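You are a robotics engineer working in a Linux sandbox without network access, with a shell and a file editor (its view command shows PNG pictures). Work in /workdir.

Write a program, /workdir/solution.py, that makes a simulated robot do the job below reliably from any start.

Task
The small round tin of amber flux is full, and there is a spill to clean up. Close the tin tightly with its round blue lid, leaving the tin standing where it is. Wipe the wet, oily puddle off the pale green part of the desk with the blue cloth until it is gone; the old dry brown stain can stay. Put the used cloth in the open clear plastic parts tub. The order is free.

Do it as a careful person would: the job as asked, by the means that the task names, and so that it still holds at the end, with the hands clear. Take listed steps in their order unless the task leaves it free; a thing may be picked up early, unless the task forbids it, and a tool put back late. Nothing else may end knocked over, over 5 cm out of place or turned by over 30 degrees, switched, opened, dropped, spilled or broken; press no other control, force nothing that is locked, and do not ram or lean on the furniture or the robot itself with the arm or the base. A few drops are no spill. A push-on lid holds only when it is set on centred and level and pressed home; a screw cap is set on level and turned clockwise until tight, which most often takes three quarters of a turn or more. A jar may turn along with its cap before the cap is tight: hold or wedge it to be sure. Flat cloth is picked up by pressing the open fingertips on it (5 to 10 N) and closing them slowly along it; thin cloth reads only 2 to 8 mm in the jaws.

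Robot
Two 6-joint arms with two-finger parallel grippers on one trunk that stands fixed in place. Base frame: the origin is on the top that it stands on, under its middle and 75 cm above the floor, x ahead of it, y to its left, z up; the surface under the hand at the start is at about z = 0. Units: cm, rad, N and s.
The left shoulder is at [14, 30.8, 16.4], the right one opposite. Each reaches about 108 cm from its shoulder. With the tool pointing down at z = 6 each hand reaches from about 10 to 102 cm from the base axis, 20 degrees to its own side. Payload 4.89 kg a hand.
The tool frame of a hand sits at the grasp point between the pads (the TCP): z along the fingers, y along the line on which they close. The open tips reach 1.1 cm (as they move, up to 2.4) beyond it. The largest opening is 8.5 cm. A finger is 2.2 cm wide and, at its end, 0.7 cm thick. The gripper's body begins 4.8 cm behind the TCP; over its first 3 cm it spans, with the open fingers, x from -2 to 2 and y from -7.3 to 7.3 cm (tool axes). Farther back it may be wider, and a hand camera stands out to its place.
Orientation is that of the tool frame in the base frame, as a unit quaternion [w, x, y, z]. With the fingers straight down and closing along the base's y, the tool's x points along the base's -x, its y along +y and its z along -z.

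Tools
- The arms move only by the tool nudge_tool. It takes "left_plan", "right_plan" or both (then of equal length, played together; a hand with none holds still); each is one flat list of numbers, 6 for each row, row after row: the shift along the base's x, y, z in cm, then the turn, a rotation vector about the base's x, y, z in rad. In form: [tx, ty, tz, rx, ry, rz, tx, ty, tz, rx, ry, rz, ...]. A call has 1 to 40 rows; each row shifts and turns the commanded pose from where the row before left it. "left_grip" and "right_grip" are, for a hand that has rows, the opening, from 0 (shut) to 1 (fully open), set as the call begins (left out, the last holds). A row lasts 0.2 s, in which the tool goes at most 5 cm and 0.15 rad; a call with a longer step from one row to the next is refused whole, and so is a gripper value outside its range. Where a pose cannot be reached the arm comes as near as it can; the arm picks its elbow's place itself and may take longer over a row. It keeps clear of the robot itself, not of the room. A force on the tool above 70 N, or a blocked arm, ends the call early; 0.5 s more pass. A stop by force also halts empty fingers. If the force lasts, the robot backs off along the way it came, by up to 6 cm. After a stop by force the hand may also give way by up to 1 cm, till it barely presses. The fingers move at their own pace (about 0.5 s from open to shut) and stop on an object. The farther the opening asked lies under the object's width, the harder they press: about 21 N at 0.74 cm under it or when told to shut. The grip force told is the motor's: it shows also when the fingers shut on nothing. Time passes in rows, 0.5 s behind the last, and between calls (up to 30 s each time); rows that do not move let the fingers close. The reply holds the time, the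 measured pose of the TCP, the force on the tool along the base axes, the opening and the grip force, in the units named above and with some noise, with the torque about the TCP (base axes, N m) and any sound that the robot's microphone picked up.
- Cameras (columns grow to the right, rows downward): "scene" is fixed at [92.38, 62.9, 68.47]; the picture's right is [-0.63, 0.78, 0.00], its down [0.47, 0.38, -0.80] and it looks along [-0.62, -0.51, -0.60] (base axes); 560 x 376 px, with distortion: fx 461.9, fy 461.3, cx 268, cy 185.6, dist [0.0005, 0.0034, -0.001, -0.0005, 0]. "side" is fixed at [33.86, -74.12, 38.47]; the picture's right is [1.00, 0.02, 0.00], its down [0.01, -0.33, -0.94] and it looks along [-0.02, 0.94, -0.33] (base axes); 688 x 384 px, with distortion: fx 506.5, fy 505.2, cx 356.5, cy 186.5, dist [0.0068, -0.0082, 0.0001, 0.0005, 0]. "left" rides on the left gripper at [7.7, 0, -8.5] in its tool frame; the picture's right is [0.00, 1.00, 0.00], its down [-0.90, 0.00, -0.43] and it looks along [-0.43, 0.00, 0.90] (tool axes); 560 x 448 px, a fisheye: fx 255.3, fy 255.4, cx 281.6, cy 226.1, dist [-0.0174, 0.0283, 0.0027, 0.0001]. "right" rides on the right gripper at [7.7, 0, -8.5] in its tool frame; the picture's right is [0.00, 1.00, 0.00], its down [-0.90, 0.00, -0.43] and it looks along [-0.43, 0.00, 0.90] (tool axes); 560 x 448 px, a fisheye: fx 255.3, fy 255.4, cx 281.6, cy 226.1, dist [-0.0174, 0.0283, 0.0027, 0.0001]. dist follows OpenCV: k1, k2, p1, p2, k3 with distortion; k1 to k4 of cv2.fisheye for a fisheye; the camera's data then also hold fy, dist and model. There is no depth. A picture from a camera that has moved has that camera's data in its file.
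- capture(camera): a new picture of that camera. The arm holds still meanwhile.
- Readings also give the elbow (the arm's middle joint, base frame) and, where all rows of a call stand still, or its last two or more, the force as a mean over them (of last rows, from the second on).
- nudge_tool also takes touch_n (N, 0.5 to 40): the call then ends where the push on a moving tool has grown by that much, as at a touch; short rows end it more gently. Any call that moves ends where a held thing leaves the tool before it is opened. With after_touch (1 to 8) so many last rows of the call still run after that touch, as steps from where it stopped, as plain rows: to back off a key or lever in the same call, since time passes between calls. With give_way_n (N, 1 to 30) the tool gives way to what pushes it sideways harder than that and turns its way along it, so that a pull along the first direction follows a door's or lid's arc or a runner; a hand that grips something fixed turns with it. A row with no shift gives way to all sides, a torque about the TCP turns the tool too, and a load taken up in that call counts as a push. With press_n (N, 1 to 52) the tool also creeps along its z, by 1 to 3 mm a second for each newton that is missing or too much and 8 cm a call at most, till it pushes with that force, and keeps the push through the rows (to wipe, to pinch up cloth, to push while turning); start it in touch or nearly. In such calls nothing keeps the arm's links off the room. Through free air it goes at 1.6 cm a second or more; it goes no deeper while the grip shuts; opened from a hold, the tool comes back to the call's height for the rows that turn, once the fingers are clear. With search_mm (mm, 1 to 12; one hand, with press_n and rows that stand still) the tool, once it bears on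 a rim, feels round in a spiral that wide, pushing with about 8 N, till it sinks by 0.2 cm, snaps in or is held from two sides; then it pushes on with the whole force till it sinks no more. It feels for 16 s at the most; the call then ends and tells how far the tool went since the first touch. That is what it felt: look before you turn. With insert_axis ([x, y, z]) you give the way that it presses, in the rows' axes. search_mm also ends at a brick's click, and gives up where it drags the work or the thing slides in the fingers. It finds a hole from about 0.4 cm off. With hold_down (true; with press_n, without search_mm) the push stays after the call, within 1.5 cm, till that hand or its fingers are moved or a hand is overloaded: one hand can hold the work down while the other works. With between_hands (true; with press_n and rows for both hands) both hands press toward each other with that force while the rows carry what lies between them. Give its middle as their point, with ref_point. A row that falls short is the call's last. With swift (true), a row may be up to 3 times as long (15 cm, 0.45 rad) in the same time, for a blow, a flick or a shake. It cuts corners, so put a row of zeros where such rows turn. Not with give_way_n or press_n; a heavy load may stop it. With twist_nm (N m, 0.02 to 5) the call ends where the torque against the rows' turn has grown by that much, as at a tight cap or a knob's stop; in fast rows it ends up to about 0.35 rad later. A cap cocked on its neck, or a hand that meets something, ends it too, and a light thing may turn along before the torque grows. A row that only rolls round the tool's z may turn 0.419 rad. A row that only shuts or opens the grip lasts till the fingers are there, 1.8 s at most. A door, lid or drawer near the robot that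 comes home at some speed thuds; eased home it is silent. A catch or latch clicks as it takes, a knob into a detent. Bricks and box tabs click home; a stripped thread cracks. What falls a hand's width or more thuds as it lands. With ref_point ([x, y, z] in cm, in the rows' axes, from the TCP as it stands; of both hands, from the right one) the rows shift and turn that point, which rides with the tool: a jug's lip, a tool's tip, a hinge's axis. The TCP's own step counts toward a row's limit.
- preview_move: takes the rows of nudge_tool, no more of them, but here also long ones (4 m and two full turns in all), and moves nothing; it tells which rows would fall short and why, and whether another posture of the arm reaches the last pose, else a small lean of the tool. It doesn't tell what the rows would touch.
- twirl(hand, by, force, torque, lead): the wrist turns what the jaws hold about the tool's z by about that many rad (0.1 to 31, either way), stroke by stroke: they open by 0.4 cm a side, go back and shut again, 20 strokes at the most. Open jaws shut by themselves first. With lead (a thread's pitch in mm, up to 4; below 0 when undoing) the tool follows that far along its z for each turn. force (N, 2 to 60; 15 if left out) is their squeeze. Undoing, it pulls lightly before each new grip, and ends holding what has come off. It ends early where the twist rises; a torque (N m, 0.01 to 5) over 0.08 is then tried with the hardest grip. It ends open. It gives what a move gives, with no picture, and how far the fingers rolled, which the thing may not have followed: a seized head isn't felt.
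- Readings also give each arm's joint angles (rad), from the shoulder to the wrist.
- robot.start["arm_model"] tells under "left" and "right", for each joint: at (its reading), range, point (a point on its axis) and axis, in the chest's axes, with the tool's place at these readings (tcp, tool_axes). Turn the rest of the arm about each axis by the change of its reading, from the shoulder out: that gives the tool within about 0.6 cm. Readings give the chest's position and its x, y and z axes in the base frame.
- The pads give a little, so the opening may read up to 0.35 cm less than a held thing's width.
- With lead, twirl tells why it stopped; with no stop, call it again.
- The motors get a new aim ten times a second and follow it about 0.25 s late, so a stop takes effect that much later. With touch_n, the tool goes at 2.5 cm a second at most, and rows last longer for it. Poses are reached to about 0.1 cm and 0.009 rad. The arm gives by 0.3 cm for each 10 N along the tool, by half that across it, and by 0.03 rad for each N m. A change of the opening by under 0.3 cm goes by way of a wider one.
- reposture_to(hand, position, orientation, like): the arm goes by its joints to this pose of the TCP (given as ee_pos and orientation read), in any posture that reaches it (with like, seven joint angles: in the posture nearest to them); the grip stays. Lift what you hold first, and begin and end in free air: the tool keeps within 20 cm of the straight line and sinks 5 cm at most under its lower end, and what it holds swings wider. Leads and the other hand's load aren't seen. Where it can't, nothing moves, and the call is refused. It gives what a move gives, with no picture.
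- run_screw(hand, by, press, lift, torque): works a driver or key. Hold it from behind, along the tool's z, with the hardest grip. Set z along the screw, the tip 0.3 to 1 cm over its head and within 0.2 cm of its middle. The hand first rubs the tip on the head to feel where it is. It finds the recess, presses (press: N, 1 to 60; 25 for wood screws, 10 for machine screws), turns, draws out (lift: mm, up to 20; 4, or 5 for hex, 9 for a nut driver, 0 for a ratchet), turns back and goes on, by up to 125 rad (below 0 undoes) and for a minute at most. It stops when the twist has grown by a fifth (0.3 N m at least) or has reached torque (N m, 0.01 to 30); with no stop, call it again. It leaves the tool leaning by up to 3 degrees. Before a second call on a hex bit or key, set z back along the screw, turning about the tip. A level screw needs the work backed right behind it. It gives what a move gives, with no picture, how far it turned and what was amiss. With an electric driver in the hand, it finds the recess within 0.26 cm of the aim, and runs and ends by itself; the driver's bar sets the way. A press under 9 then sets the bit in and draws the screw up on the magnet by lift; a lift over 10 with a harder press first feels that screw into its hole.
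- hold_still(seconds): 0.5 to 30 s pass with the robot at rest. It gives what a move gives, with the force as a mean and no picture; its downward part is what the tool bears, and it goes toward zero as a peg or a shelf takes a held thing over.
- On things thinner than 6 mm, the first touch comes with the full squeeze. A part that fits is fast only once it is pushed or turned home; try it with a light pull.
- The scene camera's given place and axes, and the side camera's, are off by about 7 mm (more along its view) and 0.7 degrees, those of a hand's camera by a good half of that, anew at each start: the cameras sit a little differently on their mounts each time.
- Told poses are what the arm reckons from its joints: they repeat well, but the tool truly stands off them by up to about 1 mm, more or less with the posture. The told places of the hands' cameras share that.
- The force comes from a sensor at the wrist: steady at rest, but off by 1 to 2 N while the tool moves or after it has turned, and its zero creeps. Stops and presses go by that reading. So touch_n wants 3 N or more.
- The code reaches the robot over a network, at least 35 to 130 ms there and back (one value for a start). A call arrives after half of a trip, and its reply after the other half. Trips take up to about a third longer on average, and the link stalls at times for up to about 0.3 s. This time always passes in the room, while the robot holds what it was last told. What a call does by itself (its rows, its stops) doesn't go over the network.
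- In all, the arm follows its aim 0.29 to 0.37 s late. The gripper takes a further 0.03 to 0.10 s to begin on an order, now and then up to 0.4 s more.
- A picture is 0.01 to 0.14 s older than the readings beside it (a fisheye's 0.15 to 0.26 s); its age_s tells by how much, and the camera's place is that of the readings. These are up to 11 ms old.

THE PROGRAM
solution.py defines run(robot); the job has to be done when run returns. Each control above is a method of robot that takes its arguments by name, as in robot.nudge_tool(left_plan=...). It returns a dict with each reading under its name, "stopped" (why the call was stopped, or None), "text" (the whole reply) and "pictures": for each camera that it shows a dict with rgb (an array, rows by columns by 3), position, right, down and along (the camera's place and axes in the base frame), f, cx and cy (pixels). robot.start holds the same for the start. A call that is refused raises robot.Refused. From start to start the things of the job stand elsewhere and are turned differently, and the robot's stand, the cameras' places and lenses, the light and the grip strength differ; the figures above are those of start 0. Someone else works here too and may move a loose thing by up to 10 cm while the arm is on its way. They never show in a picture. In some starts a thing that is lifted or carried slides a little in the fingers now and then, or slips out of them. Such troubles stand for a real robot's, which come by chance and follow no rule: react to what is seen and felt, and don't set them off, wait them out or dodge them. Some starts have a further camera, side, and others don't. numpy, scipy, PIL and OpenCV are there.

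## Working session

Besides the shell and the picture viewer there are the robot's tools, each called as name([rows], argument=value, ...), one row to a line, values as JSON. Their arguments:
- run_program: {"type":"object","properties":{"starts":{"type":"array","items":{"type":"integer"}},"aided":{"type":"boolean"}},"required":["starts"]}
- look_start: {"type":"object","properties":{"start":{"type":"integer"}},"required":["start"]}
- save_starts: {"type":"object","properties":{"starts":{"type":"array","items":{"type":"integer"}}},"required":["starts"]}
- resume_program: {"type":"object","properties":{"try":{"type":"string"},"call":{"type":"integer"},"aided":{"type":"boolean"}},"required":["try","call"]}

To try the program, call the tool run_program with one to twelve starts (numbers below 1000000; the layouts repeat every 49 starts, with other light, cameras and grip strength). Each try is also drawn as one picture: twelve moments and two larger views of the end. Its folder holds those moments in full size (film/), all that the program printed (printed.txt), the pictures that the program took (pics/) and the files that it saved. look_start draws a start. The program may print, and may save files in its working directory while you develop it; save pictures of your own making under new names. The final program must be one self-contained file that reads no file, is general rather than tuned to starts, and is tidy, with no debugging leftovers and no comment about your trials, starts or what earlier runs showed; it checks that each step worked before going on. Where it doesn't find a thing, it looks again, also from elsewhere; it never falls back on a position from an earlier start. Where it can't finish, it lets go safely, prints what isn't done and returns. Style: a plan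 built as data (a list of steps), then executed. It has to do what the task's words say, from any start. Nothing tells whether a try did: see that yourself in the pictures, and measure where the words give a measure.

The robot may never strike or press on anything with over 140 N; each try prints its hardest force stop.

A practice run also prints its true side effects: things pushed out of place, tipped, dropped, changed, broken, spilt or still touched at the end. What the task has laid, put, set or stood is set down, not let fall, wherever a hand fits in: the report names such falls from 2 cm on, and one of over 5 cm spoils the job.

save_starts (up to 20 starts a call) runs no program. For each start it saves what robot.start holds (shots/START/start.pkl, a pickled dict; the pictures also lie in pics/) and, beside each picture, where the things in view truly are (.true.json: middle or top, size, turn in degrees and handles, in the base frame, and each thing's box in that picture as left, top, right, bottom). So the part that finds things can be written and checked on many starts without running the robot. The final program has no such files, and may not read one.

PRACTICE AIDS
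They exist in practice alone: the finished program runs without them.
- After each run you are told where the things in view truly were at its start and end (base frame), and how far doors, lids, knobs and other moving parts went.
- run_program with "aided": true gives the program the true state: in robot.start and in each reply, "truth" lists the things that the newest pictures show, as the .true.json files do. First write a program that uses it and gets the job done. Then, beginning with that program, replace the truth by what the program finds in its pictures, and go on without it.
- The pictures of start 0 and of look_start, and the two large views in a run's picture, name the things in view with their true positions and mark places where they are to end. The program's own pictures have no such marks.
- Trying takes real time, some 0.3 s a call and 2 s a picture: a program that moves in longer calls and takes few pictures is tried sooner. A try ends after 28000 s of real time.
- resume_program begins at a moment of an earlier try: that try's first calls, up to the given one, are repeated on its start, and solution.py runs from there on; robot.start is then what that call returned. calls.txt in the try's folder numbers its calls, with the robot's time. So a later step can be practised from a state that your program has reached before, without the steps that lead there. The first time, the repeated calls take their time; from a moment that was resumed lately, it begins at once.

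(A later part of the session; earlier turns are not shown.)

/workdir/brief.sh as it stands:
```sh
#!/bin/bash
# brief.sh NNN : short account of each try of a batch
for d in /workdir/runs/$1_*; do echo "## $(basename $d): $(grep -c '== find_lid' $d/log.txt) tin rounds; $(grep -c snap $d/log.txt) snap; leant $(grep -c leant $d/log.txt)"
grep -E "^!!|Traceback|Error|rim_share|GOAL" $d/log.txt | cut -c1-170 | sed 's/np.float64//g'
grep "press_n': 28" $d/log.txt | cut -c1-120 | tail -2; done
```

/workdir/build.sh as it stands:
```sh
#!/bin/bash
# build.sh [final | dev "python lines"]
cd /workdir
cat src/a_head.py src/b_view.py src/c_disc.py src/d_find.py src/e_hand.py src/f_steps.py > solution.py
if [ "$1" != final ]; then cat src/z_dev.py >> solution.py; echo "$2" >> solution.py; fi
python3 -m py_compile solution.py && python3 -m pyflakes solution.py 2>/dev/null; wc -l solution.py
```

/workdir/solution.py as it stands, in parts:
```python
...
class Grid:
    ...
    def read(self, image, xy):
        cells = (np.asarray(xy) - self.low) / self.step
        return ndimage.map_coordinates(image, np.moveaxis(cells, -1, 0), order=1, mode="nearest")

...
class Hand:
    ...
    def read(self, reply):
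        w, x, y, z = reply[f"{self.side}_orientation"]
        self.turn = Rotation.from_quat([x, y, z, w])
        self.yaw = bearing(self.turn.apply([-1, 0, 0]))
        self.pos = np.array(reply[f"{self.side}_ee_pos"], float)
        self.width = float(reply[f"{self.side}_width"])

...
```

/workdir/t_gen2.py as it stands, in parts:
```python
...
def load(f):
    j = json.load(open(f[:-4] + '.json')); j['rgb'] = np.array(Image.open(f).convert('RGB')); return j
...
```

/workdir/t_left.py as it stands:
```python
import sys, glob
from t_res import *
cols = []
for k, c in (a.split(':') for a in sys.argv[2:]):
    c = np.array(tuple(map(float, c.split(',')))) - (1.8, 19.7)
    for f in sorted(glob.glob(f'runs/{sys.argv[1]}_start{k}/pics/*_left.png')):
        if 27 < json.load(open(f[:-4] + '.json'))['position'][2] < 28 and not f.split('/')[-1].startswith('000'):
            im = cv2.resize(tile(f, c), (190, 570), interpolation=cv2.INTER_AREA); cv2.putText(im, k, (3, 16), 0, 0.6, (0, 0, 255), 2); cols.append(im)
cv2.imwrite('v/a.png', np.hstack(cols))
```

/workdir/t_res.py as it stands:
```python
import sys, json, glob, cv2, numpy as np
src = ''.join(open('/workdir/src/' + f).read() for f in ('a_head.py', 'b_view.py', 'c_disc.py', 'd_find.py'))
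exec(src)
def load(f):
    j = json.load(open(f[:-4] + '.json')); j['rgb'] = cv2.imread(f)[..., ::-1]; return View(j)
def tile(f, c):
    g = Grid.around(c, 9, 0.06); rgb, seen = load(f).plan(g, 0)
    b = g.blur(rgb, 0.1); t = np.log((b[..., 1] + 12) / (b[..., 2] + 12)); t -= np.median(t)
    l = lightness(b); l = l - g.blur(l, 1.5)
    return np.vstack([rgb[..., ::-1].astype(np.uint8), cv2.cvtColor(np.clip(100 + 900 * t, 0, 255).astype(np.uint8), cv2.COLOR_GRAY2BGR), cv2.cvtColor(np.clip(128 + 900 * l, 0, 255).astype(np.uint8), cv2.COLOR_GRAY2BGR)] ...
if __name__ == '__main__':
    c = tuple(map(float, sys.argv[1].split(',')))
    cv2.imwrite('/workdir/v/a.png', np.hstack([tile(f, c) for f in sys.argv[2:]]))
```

run_program(starts=[154,185,266,174,114], aided=true)

```text
start 154: the program ran to its end; ended at 264 s after 116 calls; force stops 0; side effects: none; picture: runs/034_start154/film.png
truly, at the start (base frame, cm): flux tin middle [54.2, 19.2, 0.9], turned -88.0 degrees; microfibre cloth middle [45.7, 40.2, 0.3], its own corners [[56.8, 30.2, 0.3], [56.0, 50.6, 0.3], [35.4, 49.8, 0.3], [36.2, 29.4, 0.4]], 100% lying open; clear parts tub top [41.8, -18.9, 1.6], turned 125.0 degrees; black plastic cap middle [56.7, -8.7, 0.9], turned 45.0 degrees; spare slide switch middle [47.8, -15.2, 2.0], turned 33.0 degrees; precision screwdriver middle [50.8, -14.4, 0.9], turned 61.0 degrees; clear parts tub middle [41.9, -18.8, 4.1], turned 125.0 degrees; white power bank middle [52.9, 1.5, 1.3], turned 34.0 degrees; patterned trimmer body middle [41.6, -19.1, 2.7], turned -169.0 degrees; trimmer cover middle [54.4, -22.6, 1.0], turned 57.0 degrees; pink pull tab middle [40.3, -14.8, 1.8], turned -144.0 degrees; black pen middle [45.7, -1.0,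 0.8], turned 55.0 degrees; pink plastic hook middle [41.4, -8.8, 0.7], turned -120.0 degrees; trimmer power button middle [52.9, -25.1, 1.0], slid to -0.0 (shut 0.0, open 0.1); black trimmer stand middle [40.5, -24.4, 3.1], turned 125.0 degrees; wire nippers handle middle [41.4, -24.1, 0.8], turned to 0.0 degrees (shut -10.0, open 0.0)
truly, at the end (base frame, cm): flux tin middle [53.9, 18.6, 0.9], turned -80.0 degrees; microfibre cloth middle [42.1, -19.3, 4.8], its own corners [[48.2, -17.4, 1.9], [45.8, -14.1, 2.2], [32.1, -20.8, 1.9], [40.7, -21.2, 1.8]], 37% lying open; clear parts tub top [41.8, -18.9, 1.6], turned 125.0 degrees; clear parts tub middle [41.8, -18.8, 4.1], turned 125.0 degrees; patterned trimmer body middle [41.6, -19.1, 2.7], turned -169.0 degrees; spare slide switch middle [47.8, -15.2, 2.0], turned 33.0 degrees; black trimmer stand middle [40.5, -24.4, 3.1], turned 125.0 degrees; pink pull tab middle [40.3, -14.8, 1.8], turned -144.0 degrees; precision screwdriver middle [50.8, -14.4, 0.9], turned 61.0 degrees; wire nippers handle middle [41.4, -24.1, 0.8], turned to 0.0 degrees (shut -10.0, open 0.0); trimmer power button middle [52.9, -25.1, 1.0], slid to -0.0 (shut 0.0, open 0.1); trimmer cover middle [54.4, -22.6, 1.0], turned 57.0 degrees; wire nippers middle [38.9, -24.0, 0.9], turned 116.0 degrees; pink plastic hook middle [41.4, -8.8, 0.7], turned -120.0 degrees; wooden pry stick middle [38.9, -29.9, 1.2], turned 54.0 degrees; trimmer housing middle [49.3, -32.1, 1.0], turned 100.0 degrees
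truly, parts that move: trimmer power button slides from 0 (shut) to 1 (open) mm: -0 at the start, -0 to -0 on the way, -0 at the end; wire nippers handle turns from -10 (shut) to 0 (open) degrees: 0 at the start, 0 to 0 on the way, 0 at the end; circuit board spring contact slides from -1 (shut) to 2 (open) mm: -0.3 at the start, -0.3 to -0.3 on the way, -0.3 at the end; vise wing screw turns from 5160 (shut) to -2160 (open) degrees: -0 at the start, -0 to -0 on the way, -0 at the end; curved tweezers leg turns from 0 (shut) to 3 (open) degrees: -0 at the start, -0 to -0 on the way, -0 at the end; vise jaw slides from -9 (shut) to 22 (open) mm: -0 at the start, -0 to -0 on the way, -0 at the end; cell charger spring contact slides from -1 (shut) to 2 (open) mm: -0.6 at the start, -0.6 to -0.6 on the way, -0.6 at the end; soldering iron button slides from 0 (shut) to 1 (open) mm: -0 at the start, -0 to -0 on the way, -0 at the end
done: close the tin
done: wipe up the puddle
done: put the cloth in the tub

start 185: the program ran to its end; ended at 262 s after 116 calls; force stops 0; side effects: none; picture: runs/034_start185/film.png
truly, at the start (base frame, cm): flux tin middle [59.1, 32.5, 0.9], turned -154.0 degrees; microfibre cloth middle [50.7, 50.2, 0.3], its own corners [[61.8, 40.2, 0.3], [61.0, 60.6, 0.3], [40.4, 59.8, 0.3], [41.2, 39.4, 0.4]], 100% lying open; clear parts tub top [46.8, -8.9, 1.6], turned 125.0 degrees; spare slide switch middle [52.8, -5.2, 2.0], turned 33.0 degrees; precision screwdriver middle [55.8, -4.4, 0.9], turned 61.0 degrees; clear parts tub middle [46.9, -8.8, 4.1], turned 125.0 degrees; black plastic cap middle [61.7, 1.3, 0.9], turned 45.0 degrees; pink pull tab middle [45.3, -4.8, 1.8], turned -144.0 degrees;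 patterned trimmer body middle [46.6, -9.1, 2.7], turned -169.0 degrees; white power bank middle [57.9, 11.5, 1.3], turned 34.0 degrees; black pen middle [50.7, 9.0, 0.8], turned 55.0 degrees; pink plastic hook middle [46.4, 1.2, 0.7], turned -120.0 degrees; trimmer cover middle [59.4, -12.6, 1.0], turned 57.0 degrees; trimmer power button middle [57.9, -15.1, 1.0], slid to -0.0 (shut 0.0, open 0.1); cell charger plug middle [27.5, 57.7, 5.6], turned 0.0 degrees; soldering iron button middle [35.4, 3.2, 4.4], slid to -0.0 (shut 0.0, open 0.1)
truly, at the end (base frame, cm): flux tin middle [59.3, 31.4, 0.9], turned -139.0 degrees; microfibre cloth middle [47.1, -9.7, 4.6], its own corners [[52.3, -4.1, 2.9], [48.4, -3.6, 2.3], [40.0, -11.9, 2.1], [45.5, -11.1, 1.8]], 29% lying open; clear parts tub top [46.9, -8.9, 1.6], turned 125.0 degrees; clear parts tub middle [46.9, -8.9, 4.1], turned 125.0 degrees; patterned trimmer body middle [46.6, -9.1, 2.7], turned -169.0 degrees; spare slide switch middle [52.8, -5.2, 2.0], turned 33.0 degrees; black trimmer stand middle [45.5, -14.6, 3.1], turned 125.0 degrees; pink pull tab middle [45.3, -4.8, 1.8], turned -144.0 degrees; precision screwdriver middle [55.8, -4.4, 0.9], turned 61.0 degrees; wire nippers handle middle [46.4, -14.1, 0.8], turned to 0.0 degrees (shut -10.0, open 0.0); trimmer power button middle [57.9, -15.1, 1.0], slid to -0.0 (shut 0.0, open 0.1); trimmer cover middle [59.4, -12.6, 1.0], turned 57.0 degrees; wire nippers middle [43.9, -14.0, 0.9], turned 116.0 degrees; pink plastic hook middle [46.4, 1.2, 0.7], turned -120.0 degrees; wooden pry stick middle [43.9, -19.9, 1.2], turned 54.0 degrees; trimmer housing middle [54.3, -22.1, 1.0], turned 100.0 degrees
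truly, parts that move: trimmer power button slides from 0 (shut) to 1 (open) mm: -0 at the start, -0 to -0 on the way, -0 at the end; soldering iron button slides from 0 (shut) to 1 (open) mm: -0 at the start, -0 to -0 on the way, -0 at the end; vise wing screw turns from 5160 (shut) to -2160 (open) degrees: -0 at the start, -0 to -0 on the way, -0 at the end; vise jaw slides from -9 (shut) to 22 (open) mm: -0 at the start, -0 to -0 on the way, -0 at the end; brass motor cam turns from 0 (shut) to 360 (open) degrees: -0 at the start, -0 to -0 on the way, -0 at the end; curved tweezers leg turns from 0 (shut) to 3 (open) degrees: -0 at the start, -0 to -0 on the way, -0 at the end; cell charger spring contact slides from -1 (shut) to 2 (open) mm: -0.6 at the start, -0.6 to -0.6 on the way, -0.6 at the end; charger button slides from 0 (shut) to 1 (open) mm: -0 at the start, -0 to -0 on the way, -0 at the end
done: close the tin
done: wipe up the puddle
done: put the cloth in the tub

start 266: the program ran to its end; ended at 264 s after 116 calls; force stops 0; side effects: none; picture: runs/034_start266/film.png
truly, at the start (base frame, cm): flux tin middle [35.2, 22.9, 0.9], turned 4.0 degrees; microfibre cloth middle [45.7, 40.2, 0.3], its own corners [[56.8, 30.2, 0.3], [56.0, 50.6, 0.3], [35.4, 49.8, 0.3], [36.2, 29.4, 0.4]], 100% lying open; clear parts tub top [41.8, -18.9, 1.6], turned 125.0 degrees; black pen middle [45.7, -1.0, 0.8], turned 55.0 degrees; white power bank middle [52.9, 1.5, 1.3], turned 34.0 degrees; pink plastic hook middle [41.4, -8.8, 0.7], turned -120.0 degrees; black plastic cap middle [56.7, -8.7, 0.9], turned 45.0 degrees; flux tin lid middle [45.0, 10.0, 0.3], turned 90.0 degrees; soldering iron button middle [30.4, -6.8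, 4.4], slid to -0.0 (shut 0.0, open 0.1); spare slide switch middle [47.8, -15.2, 2.0], turned 33.0 degrees; precision screwdriver middle [50.8, -14.4, 0.9], turned 61.0 degrees; pink pull tab middle [40.3, -14.8, 1.8], turned -144.0 degrees; cordless soldering iron middle [30.4, -5.0, 3.4], turned 90.0 degrees; cell charger plug middle [22.5, 47.7, 5.6], turned 0.0 degrees; clear parts tub middle [41.9, -18.8, 4.1], turned 125.0 degrees; patterned trimmer body middle [41.6, -19.1, 2.7], turned -169.0 degrees
truly, at the end (base frame, cm): flux tin middle [35.8, 22.8, 0.9], turned 3.0 degrees; microfibre cloth middle [42.2, -19.4, 5.2], its own corners [[46.4, -19.7, 3.6], [46.2, -14.3, 2.0], [36.2, -17.7, 3.7], [40.9, -21.8, 4.1]], 34% lying open; clear parts tub top [41.9, -18.9, 1.6], turned 125.0 degrees; clear parts tub middle [41.9, -18.9, 4.1], turned 125.0 degrees; patterned trimmer body middle [41.6, -19.1, 2.7], turned -169.0 degrees; spare slide switch middle [47.8, -15.2, 2.0], turned 33.0 degrees; black trimmer stand middle [40.5, -24.4, 3.1], turned 125.0 degrees; pink pull tab middle [40.3, -14.8, 1.8], turned -144.0 degrees; precision screwdriver middle [50.8, -14.4, 0.9], turned 61.0 degrees; wire nippers handle middle [41.4, -24.1, 0.8], turned to 0.0 degrees (shut -10.0, open 0.0); trimmer power button middle [52.9, -25.1, 1.0], slid to -0.0 (shut 0.0, open 0.1); trimmer cover middle [54.4, -22.6, 1.0], turned 57.0 degrees; wire nippers middle [38.9, -24.0, 0.9], turned 116.0 degrees; pink plastic hook middle [41.4, -8.8, 0.7], turned -120.0 degrees; wooden pry stick middle [38.9, -29.9, 1.2], turned 54.0 degrees; trimmer housing middle [49.3, -32.1, 1.0], turned 100.0 degrees
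truly, parts that move: soldering iron button slides from 0 (shut) to 1 (open) mm: -0 at the start, -0 to -0 on the way, -0 at the end; vise wing screw turns from 5160 (shut) to -2160 (open) degrees: -0 at the start, -0 to -0 on the way, -0 at the end; curved tweezers leg turns from 0 (shut) to 3 (open) degrees: -0 at the start, -0 to -0 on the way, -0 at the end; vise jaw slides from -9 (shut) to 22 (open) mm: -0 at the start, -0 to -0 on the way, -0 at the end; trimmer power button slides from 0 (shut) to 1 (open) mm: -0 at the start, -0 to -0 on the way, -0 at the end; cell charger spring contact slides from -1 (shut) to 2 (open) mm: -0.6 at the start, -0.6 to -0.6 on the way, -0.6 at the end; charger button slides from 0 (shut) to 1 (open) mm: -0 at the start, -0 to -0 on the way, -0 at the end; wire nippers handle turns from -10 (shut) to 0 (open) degrees: 0 at the start, 0 to 0 on the way, 0 at the end
done: close the tin
done: wipe up the puddle
done: put the cloth in the tub

start 174: the program ran to its end; ended at 268 s after 115 calls; force stops 0; side effects: none; picture: runs/034_start174/film.png
truly, at the start (base frame, cm): flux tin middle [51.5, 16.7, 0.9], turned -132.0 degrees; microfibre cloth middle [45.7, 45.2, 0.3], its own corners [[56.8, 35.2, 0.3], [56.0, 55.6, 0.3], [35.4, 54.8, 0.3], [36.2, 34.4, 0.4]], 100% lying open; clear parts tub top [41.8, -13.9, 1.6], turned 125.0 degrees; black pen middle [45.7, 4.0, 0.8], turned 55.0 degrees; white power bank middle [52.9, 6.5, 1.3], turned 34.0 degrees; pink plastic hook middle [41.4, -3.8, 0.7], turned -120.0 degrees; spare slide switch middle [47.8, -10.2, 2.0], turned 33.0 degrees; black plastic cap middle [56.7, -3.7, 0.9], turned 45.0 degrees; precision screwdriver middle [50.8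, -9.4, 0.9], turned 61.0 degrees; soldering iron button middle [30.4, -1.8, 4.4], slid to -0.0 (shut 0.0, open 0.1); pink pull tab middle [40.3, -9.8, 1.8], turned -144.0 degrees; flux tin lid middle [45.0, 15.0, 0.3], turned 90.0 degrees; clear parts tub middle [41.9, -13.8, 4.1], turned 125.0 degrees; cordless soldering iron middle [30.4, 0.0, 3.4], turned 90.0 degrees; patterned trimmer body middle [41.6, -14.1, 2.7], turned -169.0 degrees; soldering iron stand middle [30.4, -2.8, 2.0], turned 90.0 degrees
truly, at the end (base frame, cm): flux tin middle [52.1, 16.6, 0.9], turned -132.0 degrees; microfibre cloth middle [41.5, -13.8, 5.1], its own corners [[49.5, -14.8, 1.9], [45.7, -6.4, 1.9], [36.4, -12.6, 4.2], [40.2, -16.1, 3.7]], 35% lying open; clear parts tub top [41.9, -13.8, 1.6], turned 125.0 degrees; clear parts tub middle [41.9, -13.8, 4.1], turned 125.0 degrees; patterned trimmer body middle [41.6, -14.1, 2.7], turned -169.0 degrees; spare slide switch middle [47.8, -10.2, 2.0], turned 33.0 degrees; black trimmer stand middle [40.5, -19.4, 3.1], turned 125.0 degrees; pink pull tab middle [40.3, -9.8, 1.8], turned -144.0 degrees; precision screwdriver middle [50.8, -9.4, 0.9], turned 61.0 degrees; wire nippers handle middle [41.4, -19.1, 0.8], turned to 0.0 degrees (shut -10.0, open 0.0); trimmer power button middle [52.9, -20.1, 1.0], slid to -0.0 (shut 0.0, open 0.1); trimmer cover middle [54.4, -17.6, 1.0], turned 57.0 degrees; wire nippers middle [38.9, -19.0, 0.9], turned 116.0 degrees; pink plastic hook middle [41.4, -3.8, 0.7], turned -120.0 degrees; wooden pry stick middle [38.9, -24.9, 1.2], turned 54.0 degrees; trimmer housing middle [49.3, -27.1, 1.0], turned 100.0 degrees
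truly, parts that move: soldering iron button slides from 0 (shut) to 1 (open) mm: -0 at the start, -0 to -0 on the way, -0 at the end; vise wing screw turns from 5160 (shut) to -2160 (open) degrees: -0 at the start, -0 to -0 on the way, -0 at the end; circuit board spring contact slides from -1 (shut) to 2 (open) mm: -0.3 at the start, -0.3 to -0.3 on the way, -0.3 at the end; vise jaw slides from -9 (shut) to 22 (open) mm: -0 at the start, -0 to -0 on the way, -0 at the end; curved tweezers leg turns from 0 (shut) to 3 (open) degrees: -0 at the start, -0 to -0 on the way, -0 at the end; trimmer power button slides from 0 (shut) to 1 (open) mm: -0 at the start, -0 to -0 on the way, -0 at the end; cell charger spring contact slides from -1 (shut) to 2 (open) mm: -0.6 at the start, -0.6 to -0.6 on the way, -0.6 at the end; power bank button slides from 0 (shut) to 1 (open) mm: -0 at the start, -0 to -0 on the way, -0 at the end
done: close the tin
done: wipe up the puddle
done: put the cloth in the tub

start 114: the program ran to its end; ended at 250 s after 115 calls; force stops 0; side effects: none; picture: runs/034_start114/film.png
truly, at the start (base frame, cm): flux tin middle [35.6, 18.4, 0.9], turned 29.0 degrees; microfibre cloth middle [45.7, 45.2, 0.3], its own corners [[56.8, 35.2, 0.3], [56.0, 55.6, 0.3], [35.4, 54.8, 0.3], [36.2, 34.4, 0.4]], 100% lying open; clear parts tub top [41.8, -13.9, 1.6], turned 125.0 degrees; black plastic cap middle [56.7, -3.7, 0.9], turned 45.0 degrees; precision screwdriver middle [50.8, -9.4, 0.9], turned 61.0 degrees; white power bank middle [52.9, 6.5, 1.3], turned 34.0 degrees; spare slide switch middle [47.8, -10.2, 2.0], turned 33.0 degrees; black pen middle [45.7, 4.0, 0.8], turned 55.0 degrees; clear parts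 tub middle [41.9, -13.8, 4.1], turned 125.0 degrees; pink plastic hook middle [41.4, -3.8, 0.7], turned -120.0 degrees; trimmer cover middle [54.4, -17.6, 1.0], turned 57.0 degrees; pink pull tab middle [40.3, -9.8, 1.8], turned -144.0 degrees; patterned trimmer body middle [41.6, -14.1, 2.7], turned -169.0 degrees; trimmer power button middle [52.9, -20.1, 1.0], slid to -0.0 (shut 0.0, open 0.1); flux tin lid middle [45.0, 15.0, 0.3], turned 90.0 degrees; black trimmer stand middle [40.5, -19.4, 3.1], turned 125.0 degrees
truly, at the end (base frame, cm): flux tin middle [36.2, 18.3, 0.9], turned 28.0 degrees; microfibre cloth middle [42.0, -14.0, 4.8], its own corners [[43.7, -15.3, 3.8], [47.5, -6.5, 1.8], [35.6, -16.3, 1.9], [37.6, -16.9, 1.9]], 36% lying open; clear parts tub top [41.8, -13.8, 1.6], turned 125.0 degrees; clear parts tub middle [41.8, -13.8, 4.1], turned 125.0 degrees; patterned trimmer body middle [41.6, -14.1, 2.7], turned -169.0 degrees; spare slide switch middle [47.8, -10.2, 2.0], turned 33.0 degrees; black trimmer stand middle [40.5, -19.4, 3.1], turned 125.0 degrees; pink pull tab middle [40.3, -9.8, 1.8], turned -144.0 degrees; precision screwdriver middle [50.8, -9.4, 0.9], turned 61.0 degrees; wire nippers handle middle [41.4, -19.1, 0.8], turned to 0.0 degrees (shut -10.0, open 0.0); trimmer power button middle [52.9, -20.1, 1.0], slid to -0.0 (shut 0.0, open 0.1); trimmer cover middle [54.4, -17.6, 1.0], turned 57.0 degrees; wire nippers middle [38.9, -19.0, 0.9], turned 116.0 degrees; pink plastic hook middle [41.4, -3.8, 0.7], turned -120.0 degrees; wooden pry stick middle [38.9, -24.9, 1.2], turned 54.0 degrees; trimmer housing middle [49.3, -27.1, 1.0], turned 100.0 degrees
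truly, parts that move: trimmer power button slides from 0 (shut) to 1 (open) mm: -0 at the start, -0 to -0 on the way, -0 at the end; vise wing screw turns from 5160 (shut) to -2160 (open) degrees: -0 at the start, -0 to -0 on the way, -0 at the end; circuit board spring contact slides from -1 (shut) to 2 (open) mm: -0.3 at the start, -0.3 to -0.3 on the way, -0.3 at the end; vise jaw slides from -9 (shut) to 22 (open) mm: -0 at the start, -0 to -0 on the way, -0 at the end; curved tweezers leg turns from 0 (shut) to 3 (open) degrees: -0 at the start, -0 to -0 on the way, -0 at the end; soldering iron button slides from 0 (shut) to 1 (open) mm: -0 at the start, -0 to -0 on the way, -0 at the end; cell charger spring contact slides from -1 (shut) to 2 (open) mm: -0.6 at the start, -0.6 to -0.6 on the way, -0.6 at the end; charger button slides from 0 (shut) to 1 (open) mm: -0 at the start, -0 to -0 on the way, -0 at the end
done: close the tin
done: wipe up the puddle
done: put the cloth in the tub
```

```bash
cd /workdir && python3 t_left.py 034 154:45.7,40.2 185:50.7,50.2 266:45.7,40.2 174:45.7,45.2 114:45.7,45.2 && cp -r src src_v5 && ./brief.sh 034
```

```text
## 034_start114: 1 tin rounds; 1 snap; leant 0
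    GOAL [35.52 18.36  3.11] tin [35.55 18.36  1.69] Way(yaw=(0.0), run_up=-0.8, draw=1)
    rim_share ((1.0), [(0.52), (0.24), (0.5), (0.45), (0.2), (0.43)])
60 84.6 l 12 {'press_n': 28} [36.29, 18.25, 4.18] F [-3.7, 0.8, 26.4] w 2.6 3.2  ['heard: snap']
## 034_start154: 1 tin rounds; 1 snap; leant 0
    GOAL [54.23 19.18  3.17] tin [54.3  19.19  1.65] Way(yaw=(0.0), run_up=-3.0, draw=-1)
    rim_share ((1.0), [(0.45), (0.29), (0.53), (0.39), (0.18), (0.55)])
61 93.1 l 12 {'press_n': 28} [53.69, 19.11, 4.24] F [-5.2, 0.6, 27.1] w 2.65 3.0  ['heard: snap']
## 034_start174: 1 tin rounds; 1 snap; leant 0
    GOAL [51.58 16.73  3.1 ] tin [51.57 16.72  1.65] Way(yaw=(0.0), run_up=-0.8, draw=1)
    rim_share ((1.0), [(0.5), (0.24), (0.5), (0.67), (0.17), (0.48)])
60 90.3 l 12 {'press_n': 28} [52.33, 16.61, 4.17] F [-4.1, 0.5, 28.9] w 2.69 3.0  ['heard: snap']
## 034_start185: 1 tin rounds; 1 snap; leant 0
    GOAL [59.08 32.46  3.08] tin [59.09 32.56  1.65] Way(yaw=(0.0), run_up=-3.0, draw=-1)
    rim_share ((1.0), [(0.45), (0.19), (0.44), (0.64), (0.23), (0.41)])
61 90.0 l 12 {'press_n': 28} [58.57, 32.52, 4.17] F [-5.3, -0.5, 27.6] w 2.6 3.5  ['heard: snap']
## 034_start266: 1 tin rounds; 1 snap; leant 0
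    GOAL [35.21 22.95  3.03] tin [35.2  22.93  1.69] Way(yaw=(0.0), run_up=3.0, draw=1)
    rim_share ((1.0), [(0.58), (0.26), (0.41), (0.54), (0.46), (0.46)])
61 92.3 l 12 {'press_n': 28} [35.9, 22.92, 4.1] F [-1.7, 0.8, 26.2] w 2.6 3.4  ['heard: snap']
```

View /workdir/v/a.png

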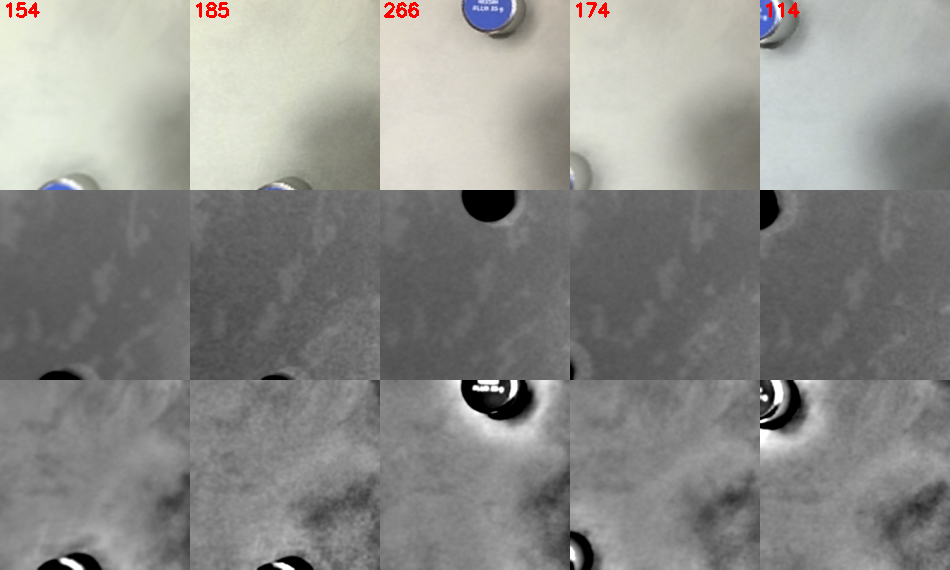

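```bash
cd /workdir && python3 - <<'E'
import json, glob, numpy as np, pickle, collections
cnt = collections.Counter()
for d in glob.glob('shots/*'):
    fs = glob.glob(d + '/**/*scene.true.json', recursive=True)
    T = json.load(open(fs[0])); T = T if isinstance(T, list) else T.get('things') or T.get('truth') or list(T.values())[0]
    g = {t['name']: t for t in T}
    s = pickle.load(open(d + '/start.pkl', 'rb'))
    if 'microfibre cloth' in g: cnt[(tuple(g['microfibre cloth']['centre'][:2]), tuple(np.round(s['arm_model']['left']['point'][0], 1).tolist()))] += 1
for k, v in cnt.items(): print(k, v)
E
grep -h "at the start (base" -r runs/029_*/ 2>/dev/null | head -2 | cut -c1-200; grep -E "leant|short" runs/034_*/log.txt runs/033_*/log.txt | cut -c1-170 | head; cat src/c_disc.py
```

```text
((45.7, 40.2), (6.0, 42.0, 0.0)) 5
((45.7, 45.2), (6.0, 42.0, 0.0)) 15
((50.7, 40.2), (6.0, 42.0, 0.0)) 2
((50.7, 45.2), (6.0, 42.0, 0.0)) 4
((50.7, 50.2), (6.0, 42.0, 0.0)) 3
((45.7, 50.2), (6.0, 42.0, 0.0)) 1


# ---------------------------------------------------------------- seeing tin and lid

Outline = namedtuple("Outline", "view place radius rays")
# The fingers' yaw; how far along it from a disc they come down; which way along it they draw the tin.
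Way = namedtuple("Way", "yaw run_up draw", defaults=(0.0, 0.0, 0))


class Spot:
    """A disc at one place: its outlines in a hand's pictures, and how the fingers best come at it."""

    def __init__(self, disc, place, way=Way()):
        self.disc, self.place, self.way, self.outlines = disc, np.array(place, float), way, []


def trace(view, disc, centre, reach):
    """Points where the disc's colour ends, on spokes from a guessed centre."""
    spokes = unit(np.linspace(0, 2 * math.pi, 96, endpoint=False))
    radii = np.arange(disc.radius - reach - 0.2, disc.radius + reach + 0.2, 0.02)
    rgb, _ = view.colours(centre + at(spokes[:, None] * radii[:, None], 0))
    colour = disc.sign * (rgb[..., 0] - rgb[..., 2])
    fall = -ndimage.gaussian_filter1d(colour, 2.5, axis=1, order=1, mode="nearest")
    rows, k = np.arange(len(spokes)), 10 + fall[:, 10:-10].argmax(1)
    before, peak, after = fall[rows, k - 1], fall[rows, k], fall[rows, k + 1]
    shift = np.clip((after - before) / np.maximum(2 * (2 * peak - before - after), 1e-6), -1, 1)
    edge = spokes * (radii[k] + 0.02 * shift)[:, None]
    return edge[(peak > 0.9) & (disc.sign * warmth(rgb[rows, k - 10]) > 0.25)]


def fit_circle(points, radius):
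    """A circle of about this radius through most of the points, and which of them lie on it."""
    def misses(q):
        return np.r_[np.linalg.norm(points - q[:2], axis=1) - q[2], 0.15 * (q[2] - radius)]
    q = np.array([0, 0, radius], float)
    for scale in (0.2, 0.04):
        q = least_squares(misses, q, loss="cauchy", f_scale=scale).x
    return q[:2], q[2], np.abs(misses(q)[:-1]) < 0.08


def outline(view, disc, guess):
    """The outline of the flux or of the lid's label close to a guessed point, or None."""
    centre = np.array(guess, float)
    for reach in (0.9, 0.5, 0.25):
        edge = trace(view, disc, centre, reach)
        if len(edge) < 20:
            return None
        middle, radius, close = fit_circle(edge, disc.radius)
        points = centre + at(edge[close], 0)
        centre = centre + at(middle, 0)
    if close.sum() < 65 or abs(radius / disc.radius - 1) > 0.11:
        return None
    return Outline(view, centre, radius, view.rays(points))


def circle(seen, mount, z):
    """The centre and radius that an outline has at height z."""
    origin, axes = seen.view.pose(mount)
    rays = seen.rays @ axes.T
    points = rays[:, :2] * ((z - origin[2]) / rays[:, 2:])
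    x, y, rest = np.linalg.lstsq(np.c_[2 * points, np.ones(len(points))], (points ** 2).sum(1), rcond=None)[0]
    return np.array([origin[0] + x, origin[1] + y, math.sqrt(rest + x * x + y * y)])


def calibrate(spots):
    """The camera's mount error and the spots' places that fit all outlines best, and the worst miss."""
    usual = np.array([(spot.disc.height, spot.disc.radius) for spot in spots])

    def misses(q):
        return np.array([circle(seen, q[:6], z) - (x, y, radius)
                         for spot, (x, y, z, radius) in zip(spots, q[6:].reshape(-1, 4))
                         for seen in spot.outlines])

    def cost(q):
        odd = q[6:].reshape(-1, 4)[:, 2:] - usual
        return np.r_[(misses(q) / (0.02, 0.02, 0.04)).ravel(), q[:6] / MOUNT_SPREAD,
                     np.arcsinh(odd[:, 0] / 0.06), odd[:, 1] / 0.05]

    start = np.concatenate([np.zeros(6)] + [np.r_[spot.place, spot.disc.radius] for spot in spots])
    q = least_squares(cost, start, x_scale="jac").x
    return q[:6], q[6:].reshape(-1, 4)[:, :3], float(np.abs(misses(q)).max())


def disc_hints(view, disc, z=None):
    """Places where a round spot of the disc's colour and size shows, each with a score."""
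    grid = Grid(*DESK, 0.25)
    core = grid.disc(1.6).astype(np.float32)
    core /= core.sum()
    rgb, seen = view.plan(grid, disc.height if z is None else z)
    hue = warmth(rgb) if disc.sign > 0 else 2 * blueness(rgb)
    smooth = grid.blur(hue, 0.3)
    around = np.sort([np.roll(smooth, tuple(np.rint(step / grid.step).astype(int)), (0, 1))
                      for step in 3.2 * unit(np.arange(12) * math.pi / 6)], axis=0)
    score = cv2.filter2D(hue, -1, core) - around[-3]
    if disc.sign > 0:  # flux is smooth, brass wool is not
        light = lightness(rgb)
        score -= 9 * cv2.filter2D(np.abs(light - grid.blur(light, 0.4)), -1, core)
    score[cv2.erode(seen.astype(np.uint8), grid.disc(1.8)) == 0] = 0
    peaks = (score == ndimage.maximum_filter(score, 15)) & (score > 0.2)
    return [(grid.place(cell), float(score[tuple(cell)])) for cell in np.argwhere(peaks)]


def disc_in(view, disc, near):
    """The disc's outline within a hand's breadth of a point, lying on the desk or on something, or None."""
    for z in (near[2], disc.height, disc.height + 3):
        hints = sorted(disc_hints(view, disc, z), key=lambda hint: -hint[1])
        for xy in [xy for xy, _ in hints if apart(xy, near) < 14] + [near]:
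            seen = outline(view, disc, at(xy, z))
            if seen:
                return seen
    return None


def label_near(view, near):
    """The middle of the lid's label within a hand's breadth of a point, however the lid leans, or None."""
    grid = Grid.around(near, 14, 0.2)
    rgb, seen = view.plan(grid, near[2])
    mask = ((blueness(grid.blur(rgb, 0.1)) > 0.2) & seen).astype(np.uint8)
    mask = ndimage.binary_fill_holes(cv2.morphologyEx(mask, cv2.MORPH_CLOSE, grid.disc(0.4))).astype(np.uint8)
    parts = patches(cv2.morphologyEx(mask, cv2.MORPH_OPEN, grid.disc(1.2)))
    border = ~ndimage.binary_erosion(seen, iterations=2)
    middles = [grid.xy[part].mean(0) for part in parts
               if 8 < part.sum() * grid.step ** 2 < 28 and not (part & border).any()]
    return at(min(middles, key=lambda xy: apart(xy, near)), near[2]) if middles else None


def meeting(sights):
    """The point nearest to lines of sight, each given as a view and a point, and the worst miss."""
    rays = [(view.origin, (point - view.origin) / np.linalg.norm(point - view.origin)) for view, point in sights]
    across = np.vstack([np.eye(3) - np.outer(ray, ray) for _, ray in rays])
    offsets = np.concatenate([origin - ray * (ray @ origin) for origin, ray in rays])
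    point = np.linalg.lstsq(across, offsets, rcond=None)[0]
    return point, float(np.abs(across @ point - offsets).max())


def clutter(views, spot):
    """Maps of what stands beside a disc and of what reaches above it.

    A point in space is taken only if it looks dark or edged in all the views.
    """
    grid = Grid.around(spot.place, 8, 0.1)
    foot = spot.place[2] - spot.disc.height
    levels = foot + np.arange(0.6, 4.7, 0.4)
    taken = np.ones((len(levels),) + grid.xy.shape[:2], np.float32)
    for view in views:
        def miss(points, z):
            rays = points - view.origin
            return np.linalg.norm((view.origin - spot.place)[:2]
                                  + rays[..., :2] * ((z - view.origin[2]) / rays[..., 2:]), axis=-1)
        for layer, z in zip(taken, levels):
            points = at(grid.xy, z)
            rgb, seen = view.colours(points)
            light = grid.blur(lightness(rgb), 0.07)
            slope = np.hypot(*np.gradient(light, grid.step))
            busy = np.clip(np.maximum(slope - 0.6, 3 * (np.percentile(light[seen], 70) - light - 0.8)), 0, 1)
            top = miss(points, spot.place[2])
            itself = np.minimum(top, miss(points, foot)) < LID_RADIUS + 0.15
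            if spot.disc is FLUX:
                bare = top < FLUX.radius - 0.35
                busy = np.where(bare, np.clip(slope - 0.9, 0, 1), busy)
                itself &= ~bare
            busy = cv2.dilate(np.where(itself, 0, busy).astype(np.float32), grid.disc(0.1))
            np.minimum(layer, np.where(seen, busy, 1), out=layer)
    return grid, taken.max(0), taken[levels > spot.place[2] + 0.8].max(0)


def approaches(views, spot, moves, tin=None):
    """Ways to make one of the moves, each a run-up and a draw; those clearest of other things come first."""
    grid, beside, above = clutter(views, spot)
    if tin is not None:
        beside[np.linalg.norm(grid.xy - tin.place[:2], axis=-1) < LID_RADIUS] = 1

    def nearness(gap):
        return np.exp(-np.maximum(gap, 0) / 0.3) * grid.step ** 2

    def cost(way):
        offset = grid.xy - spot.place[:2]
        along, across = offset @ unit(way.yaw), np.abs(offset @ unit(way.yaw + math.pi / 2))
        stops = (way.run_up, HOOK_START * way.draw, -HOOK_START * way.draw)
        beyond = np.abs(along - np.clip(along, min(stops), max(stops)))
        fingers = np.hypot(np.maximum(beyond - 1.1, 0), np.maximum(np.abs(across - 3.3) - 0.9, 0))
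        presser = np.hypot(np.maximum(np.abs(along) - 1.1, 0), np.maximum(np.abs(across - 1.65) - 0.4, 0))
        swept, lowered, drawn = (np.hypot(gap, across) - LID_RADIUS
                                 for gap in (beyond, along - way.run_up, along - HOOK_START * way.draw))
        return ((beside * (nearness(fingers) + 0.4 * nearness(swept) + 0.4 * nearness(drawn))).sum()
                + (above * (nearness(lowered) + nearness(presser))).sum()
                + 0.03 * abs(way.yaw) + 0.02 * abs(way.run_up))

    return sorted((Way(yaw, *move) for yaw in np.radians(np.arange(-135, 136, 15)) for move in moves), key=cost)
```

```bash
cd /workdir && ./build.sh final && awk 'length > 120' solution.py; grep -nE "open\(|truth|log\(|import |print\(" solution.py; python3 - <<'E'
import re, ast
s = open('/workdir/solution.py').read(); t = ast.parse(s)
names = [n.name for n in ast.walk(t) if isinstance(n, (ast.FunctionDef, ast.ClassDef))]
names += [e.id for n in t.body if isinstance(n, ast.Assign) for g in n.targets for e in ast.walk(g) if isinstance(e, ast.Name)]
print('used once only:', [n for n in set(names) if len(re.findall(r'\b' + n + r'\b', s)) < 2])
E
md5sum solution.py
```

```text
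1115 solution.py
6:import math
7:from collections import namedtuple
8:from itertools import islice
10:import cv2
11:import numpy as np
12:from scipy import ndimage
13:from scipy.optimize import least_squares
14:from scipy.spatial.transform import Rotation
156:    return np.log((rgb[..., 0] + 12) / (rgb[..., 2] + 12))
161:    return np.log((rgb[..., 2] + 12) / (rgb[..., :2].max(-1) + 12))
165:    return np.log(rgb.mean(-1) + 12)
395:    tint = np.log((rgb[..., 1] + 12) / (rgb[..., 2] + 12))
396:    red = np.log((rgb[..., 0] + 12) / (rgb[..., 1] + 12))
440:    light = grid.blur(np.log(rgb.min(-1) + 12), 0.15)
465:    light = ndimage.gaussian_filter1d(np.log(rgb.min(-1) + 12), 1.5, axis=1)
1100:            print(f"{step.__name__}: {trouble}")
1110:                print(f"done: {job.goal}")
1114:            print(f"NOT DONE: {job.goal}")
used once only: []
5763b8406e51073f8d88a59a21c6c53f  solution.py
```

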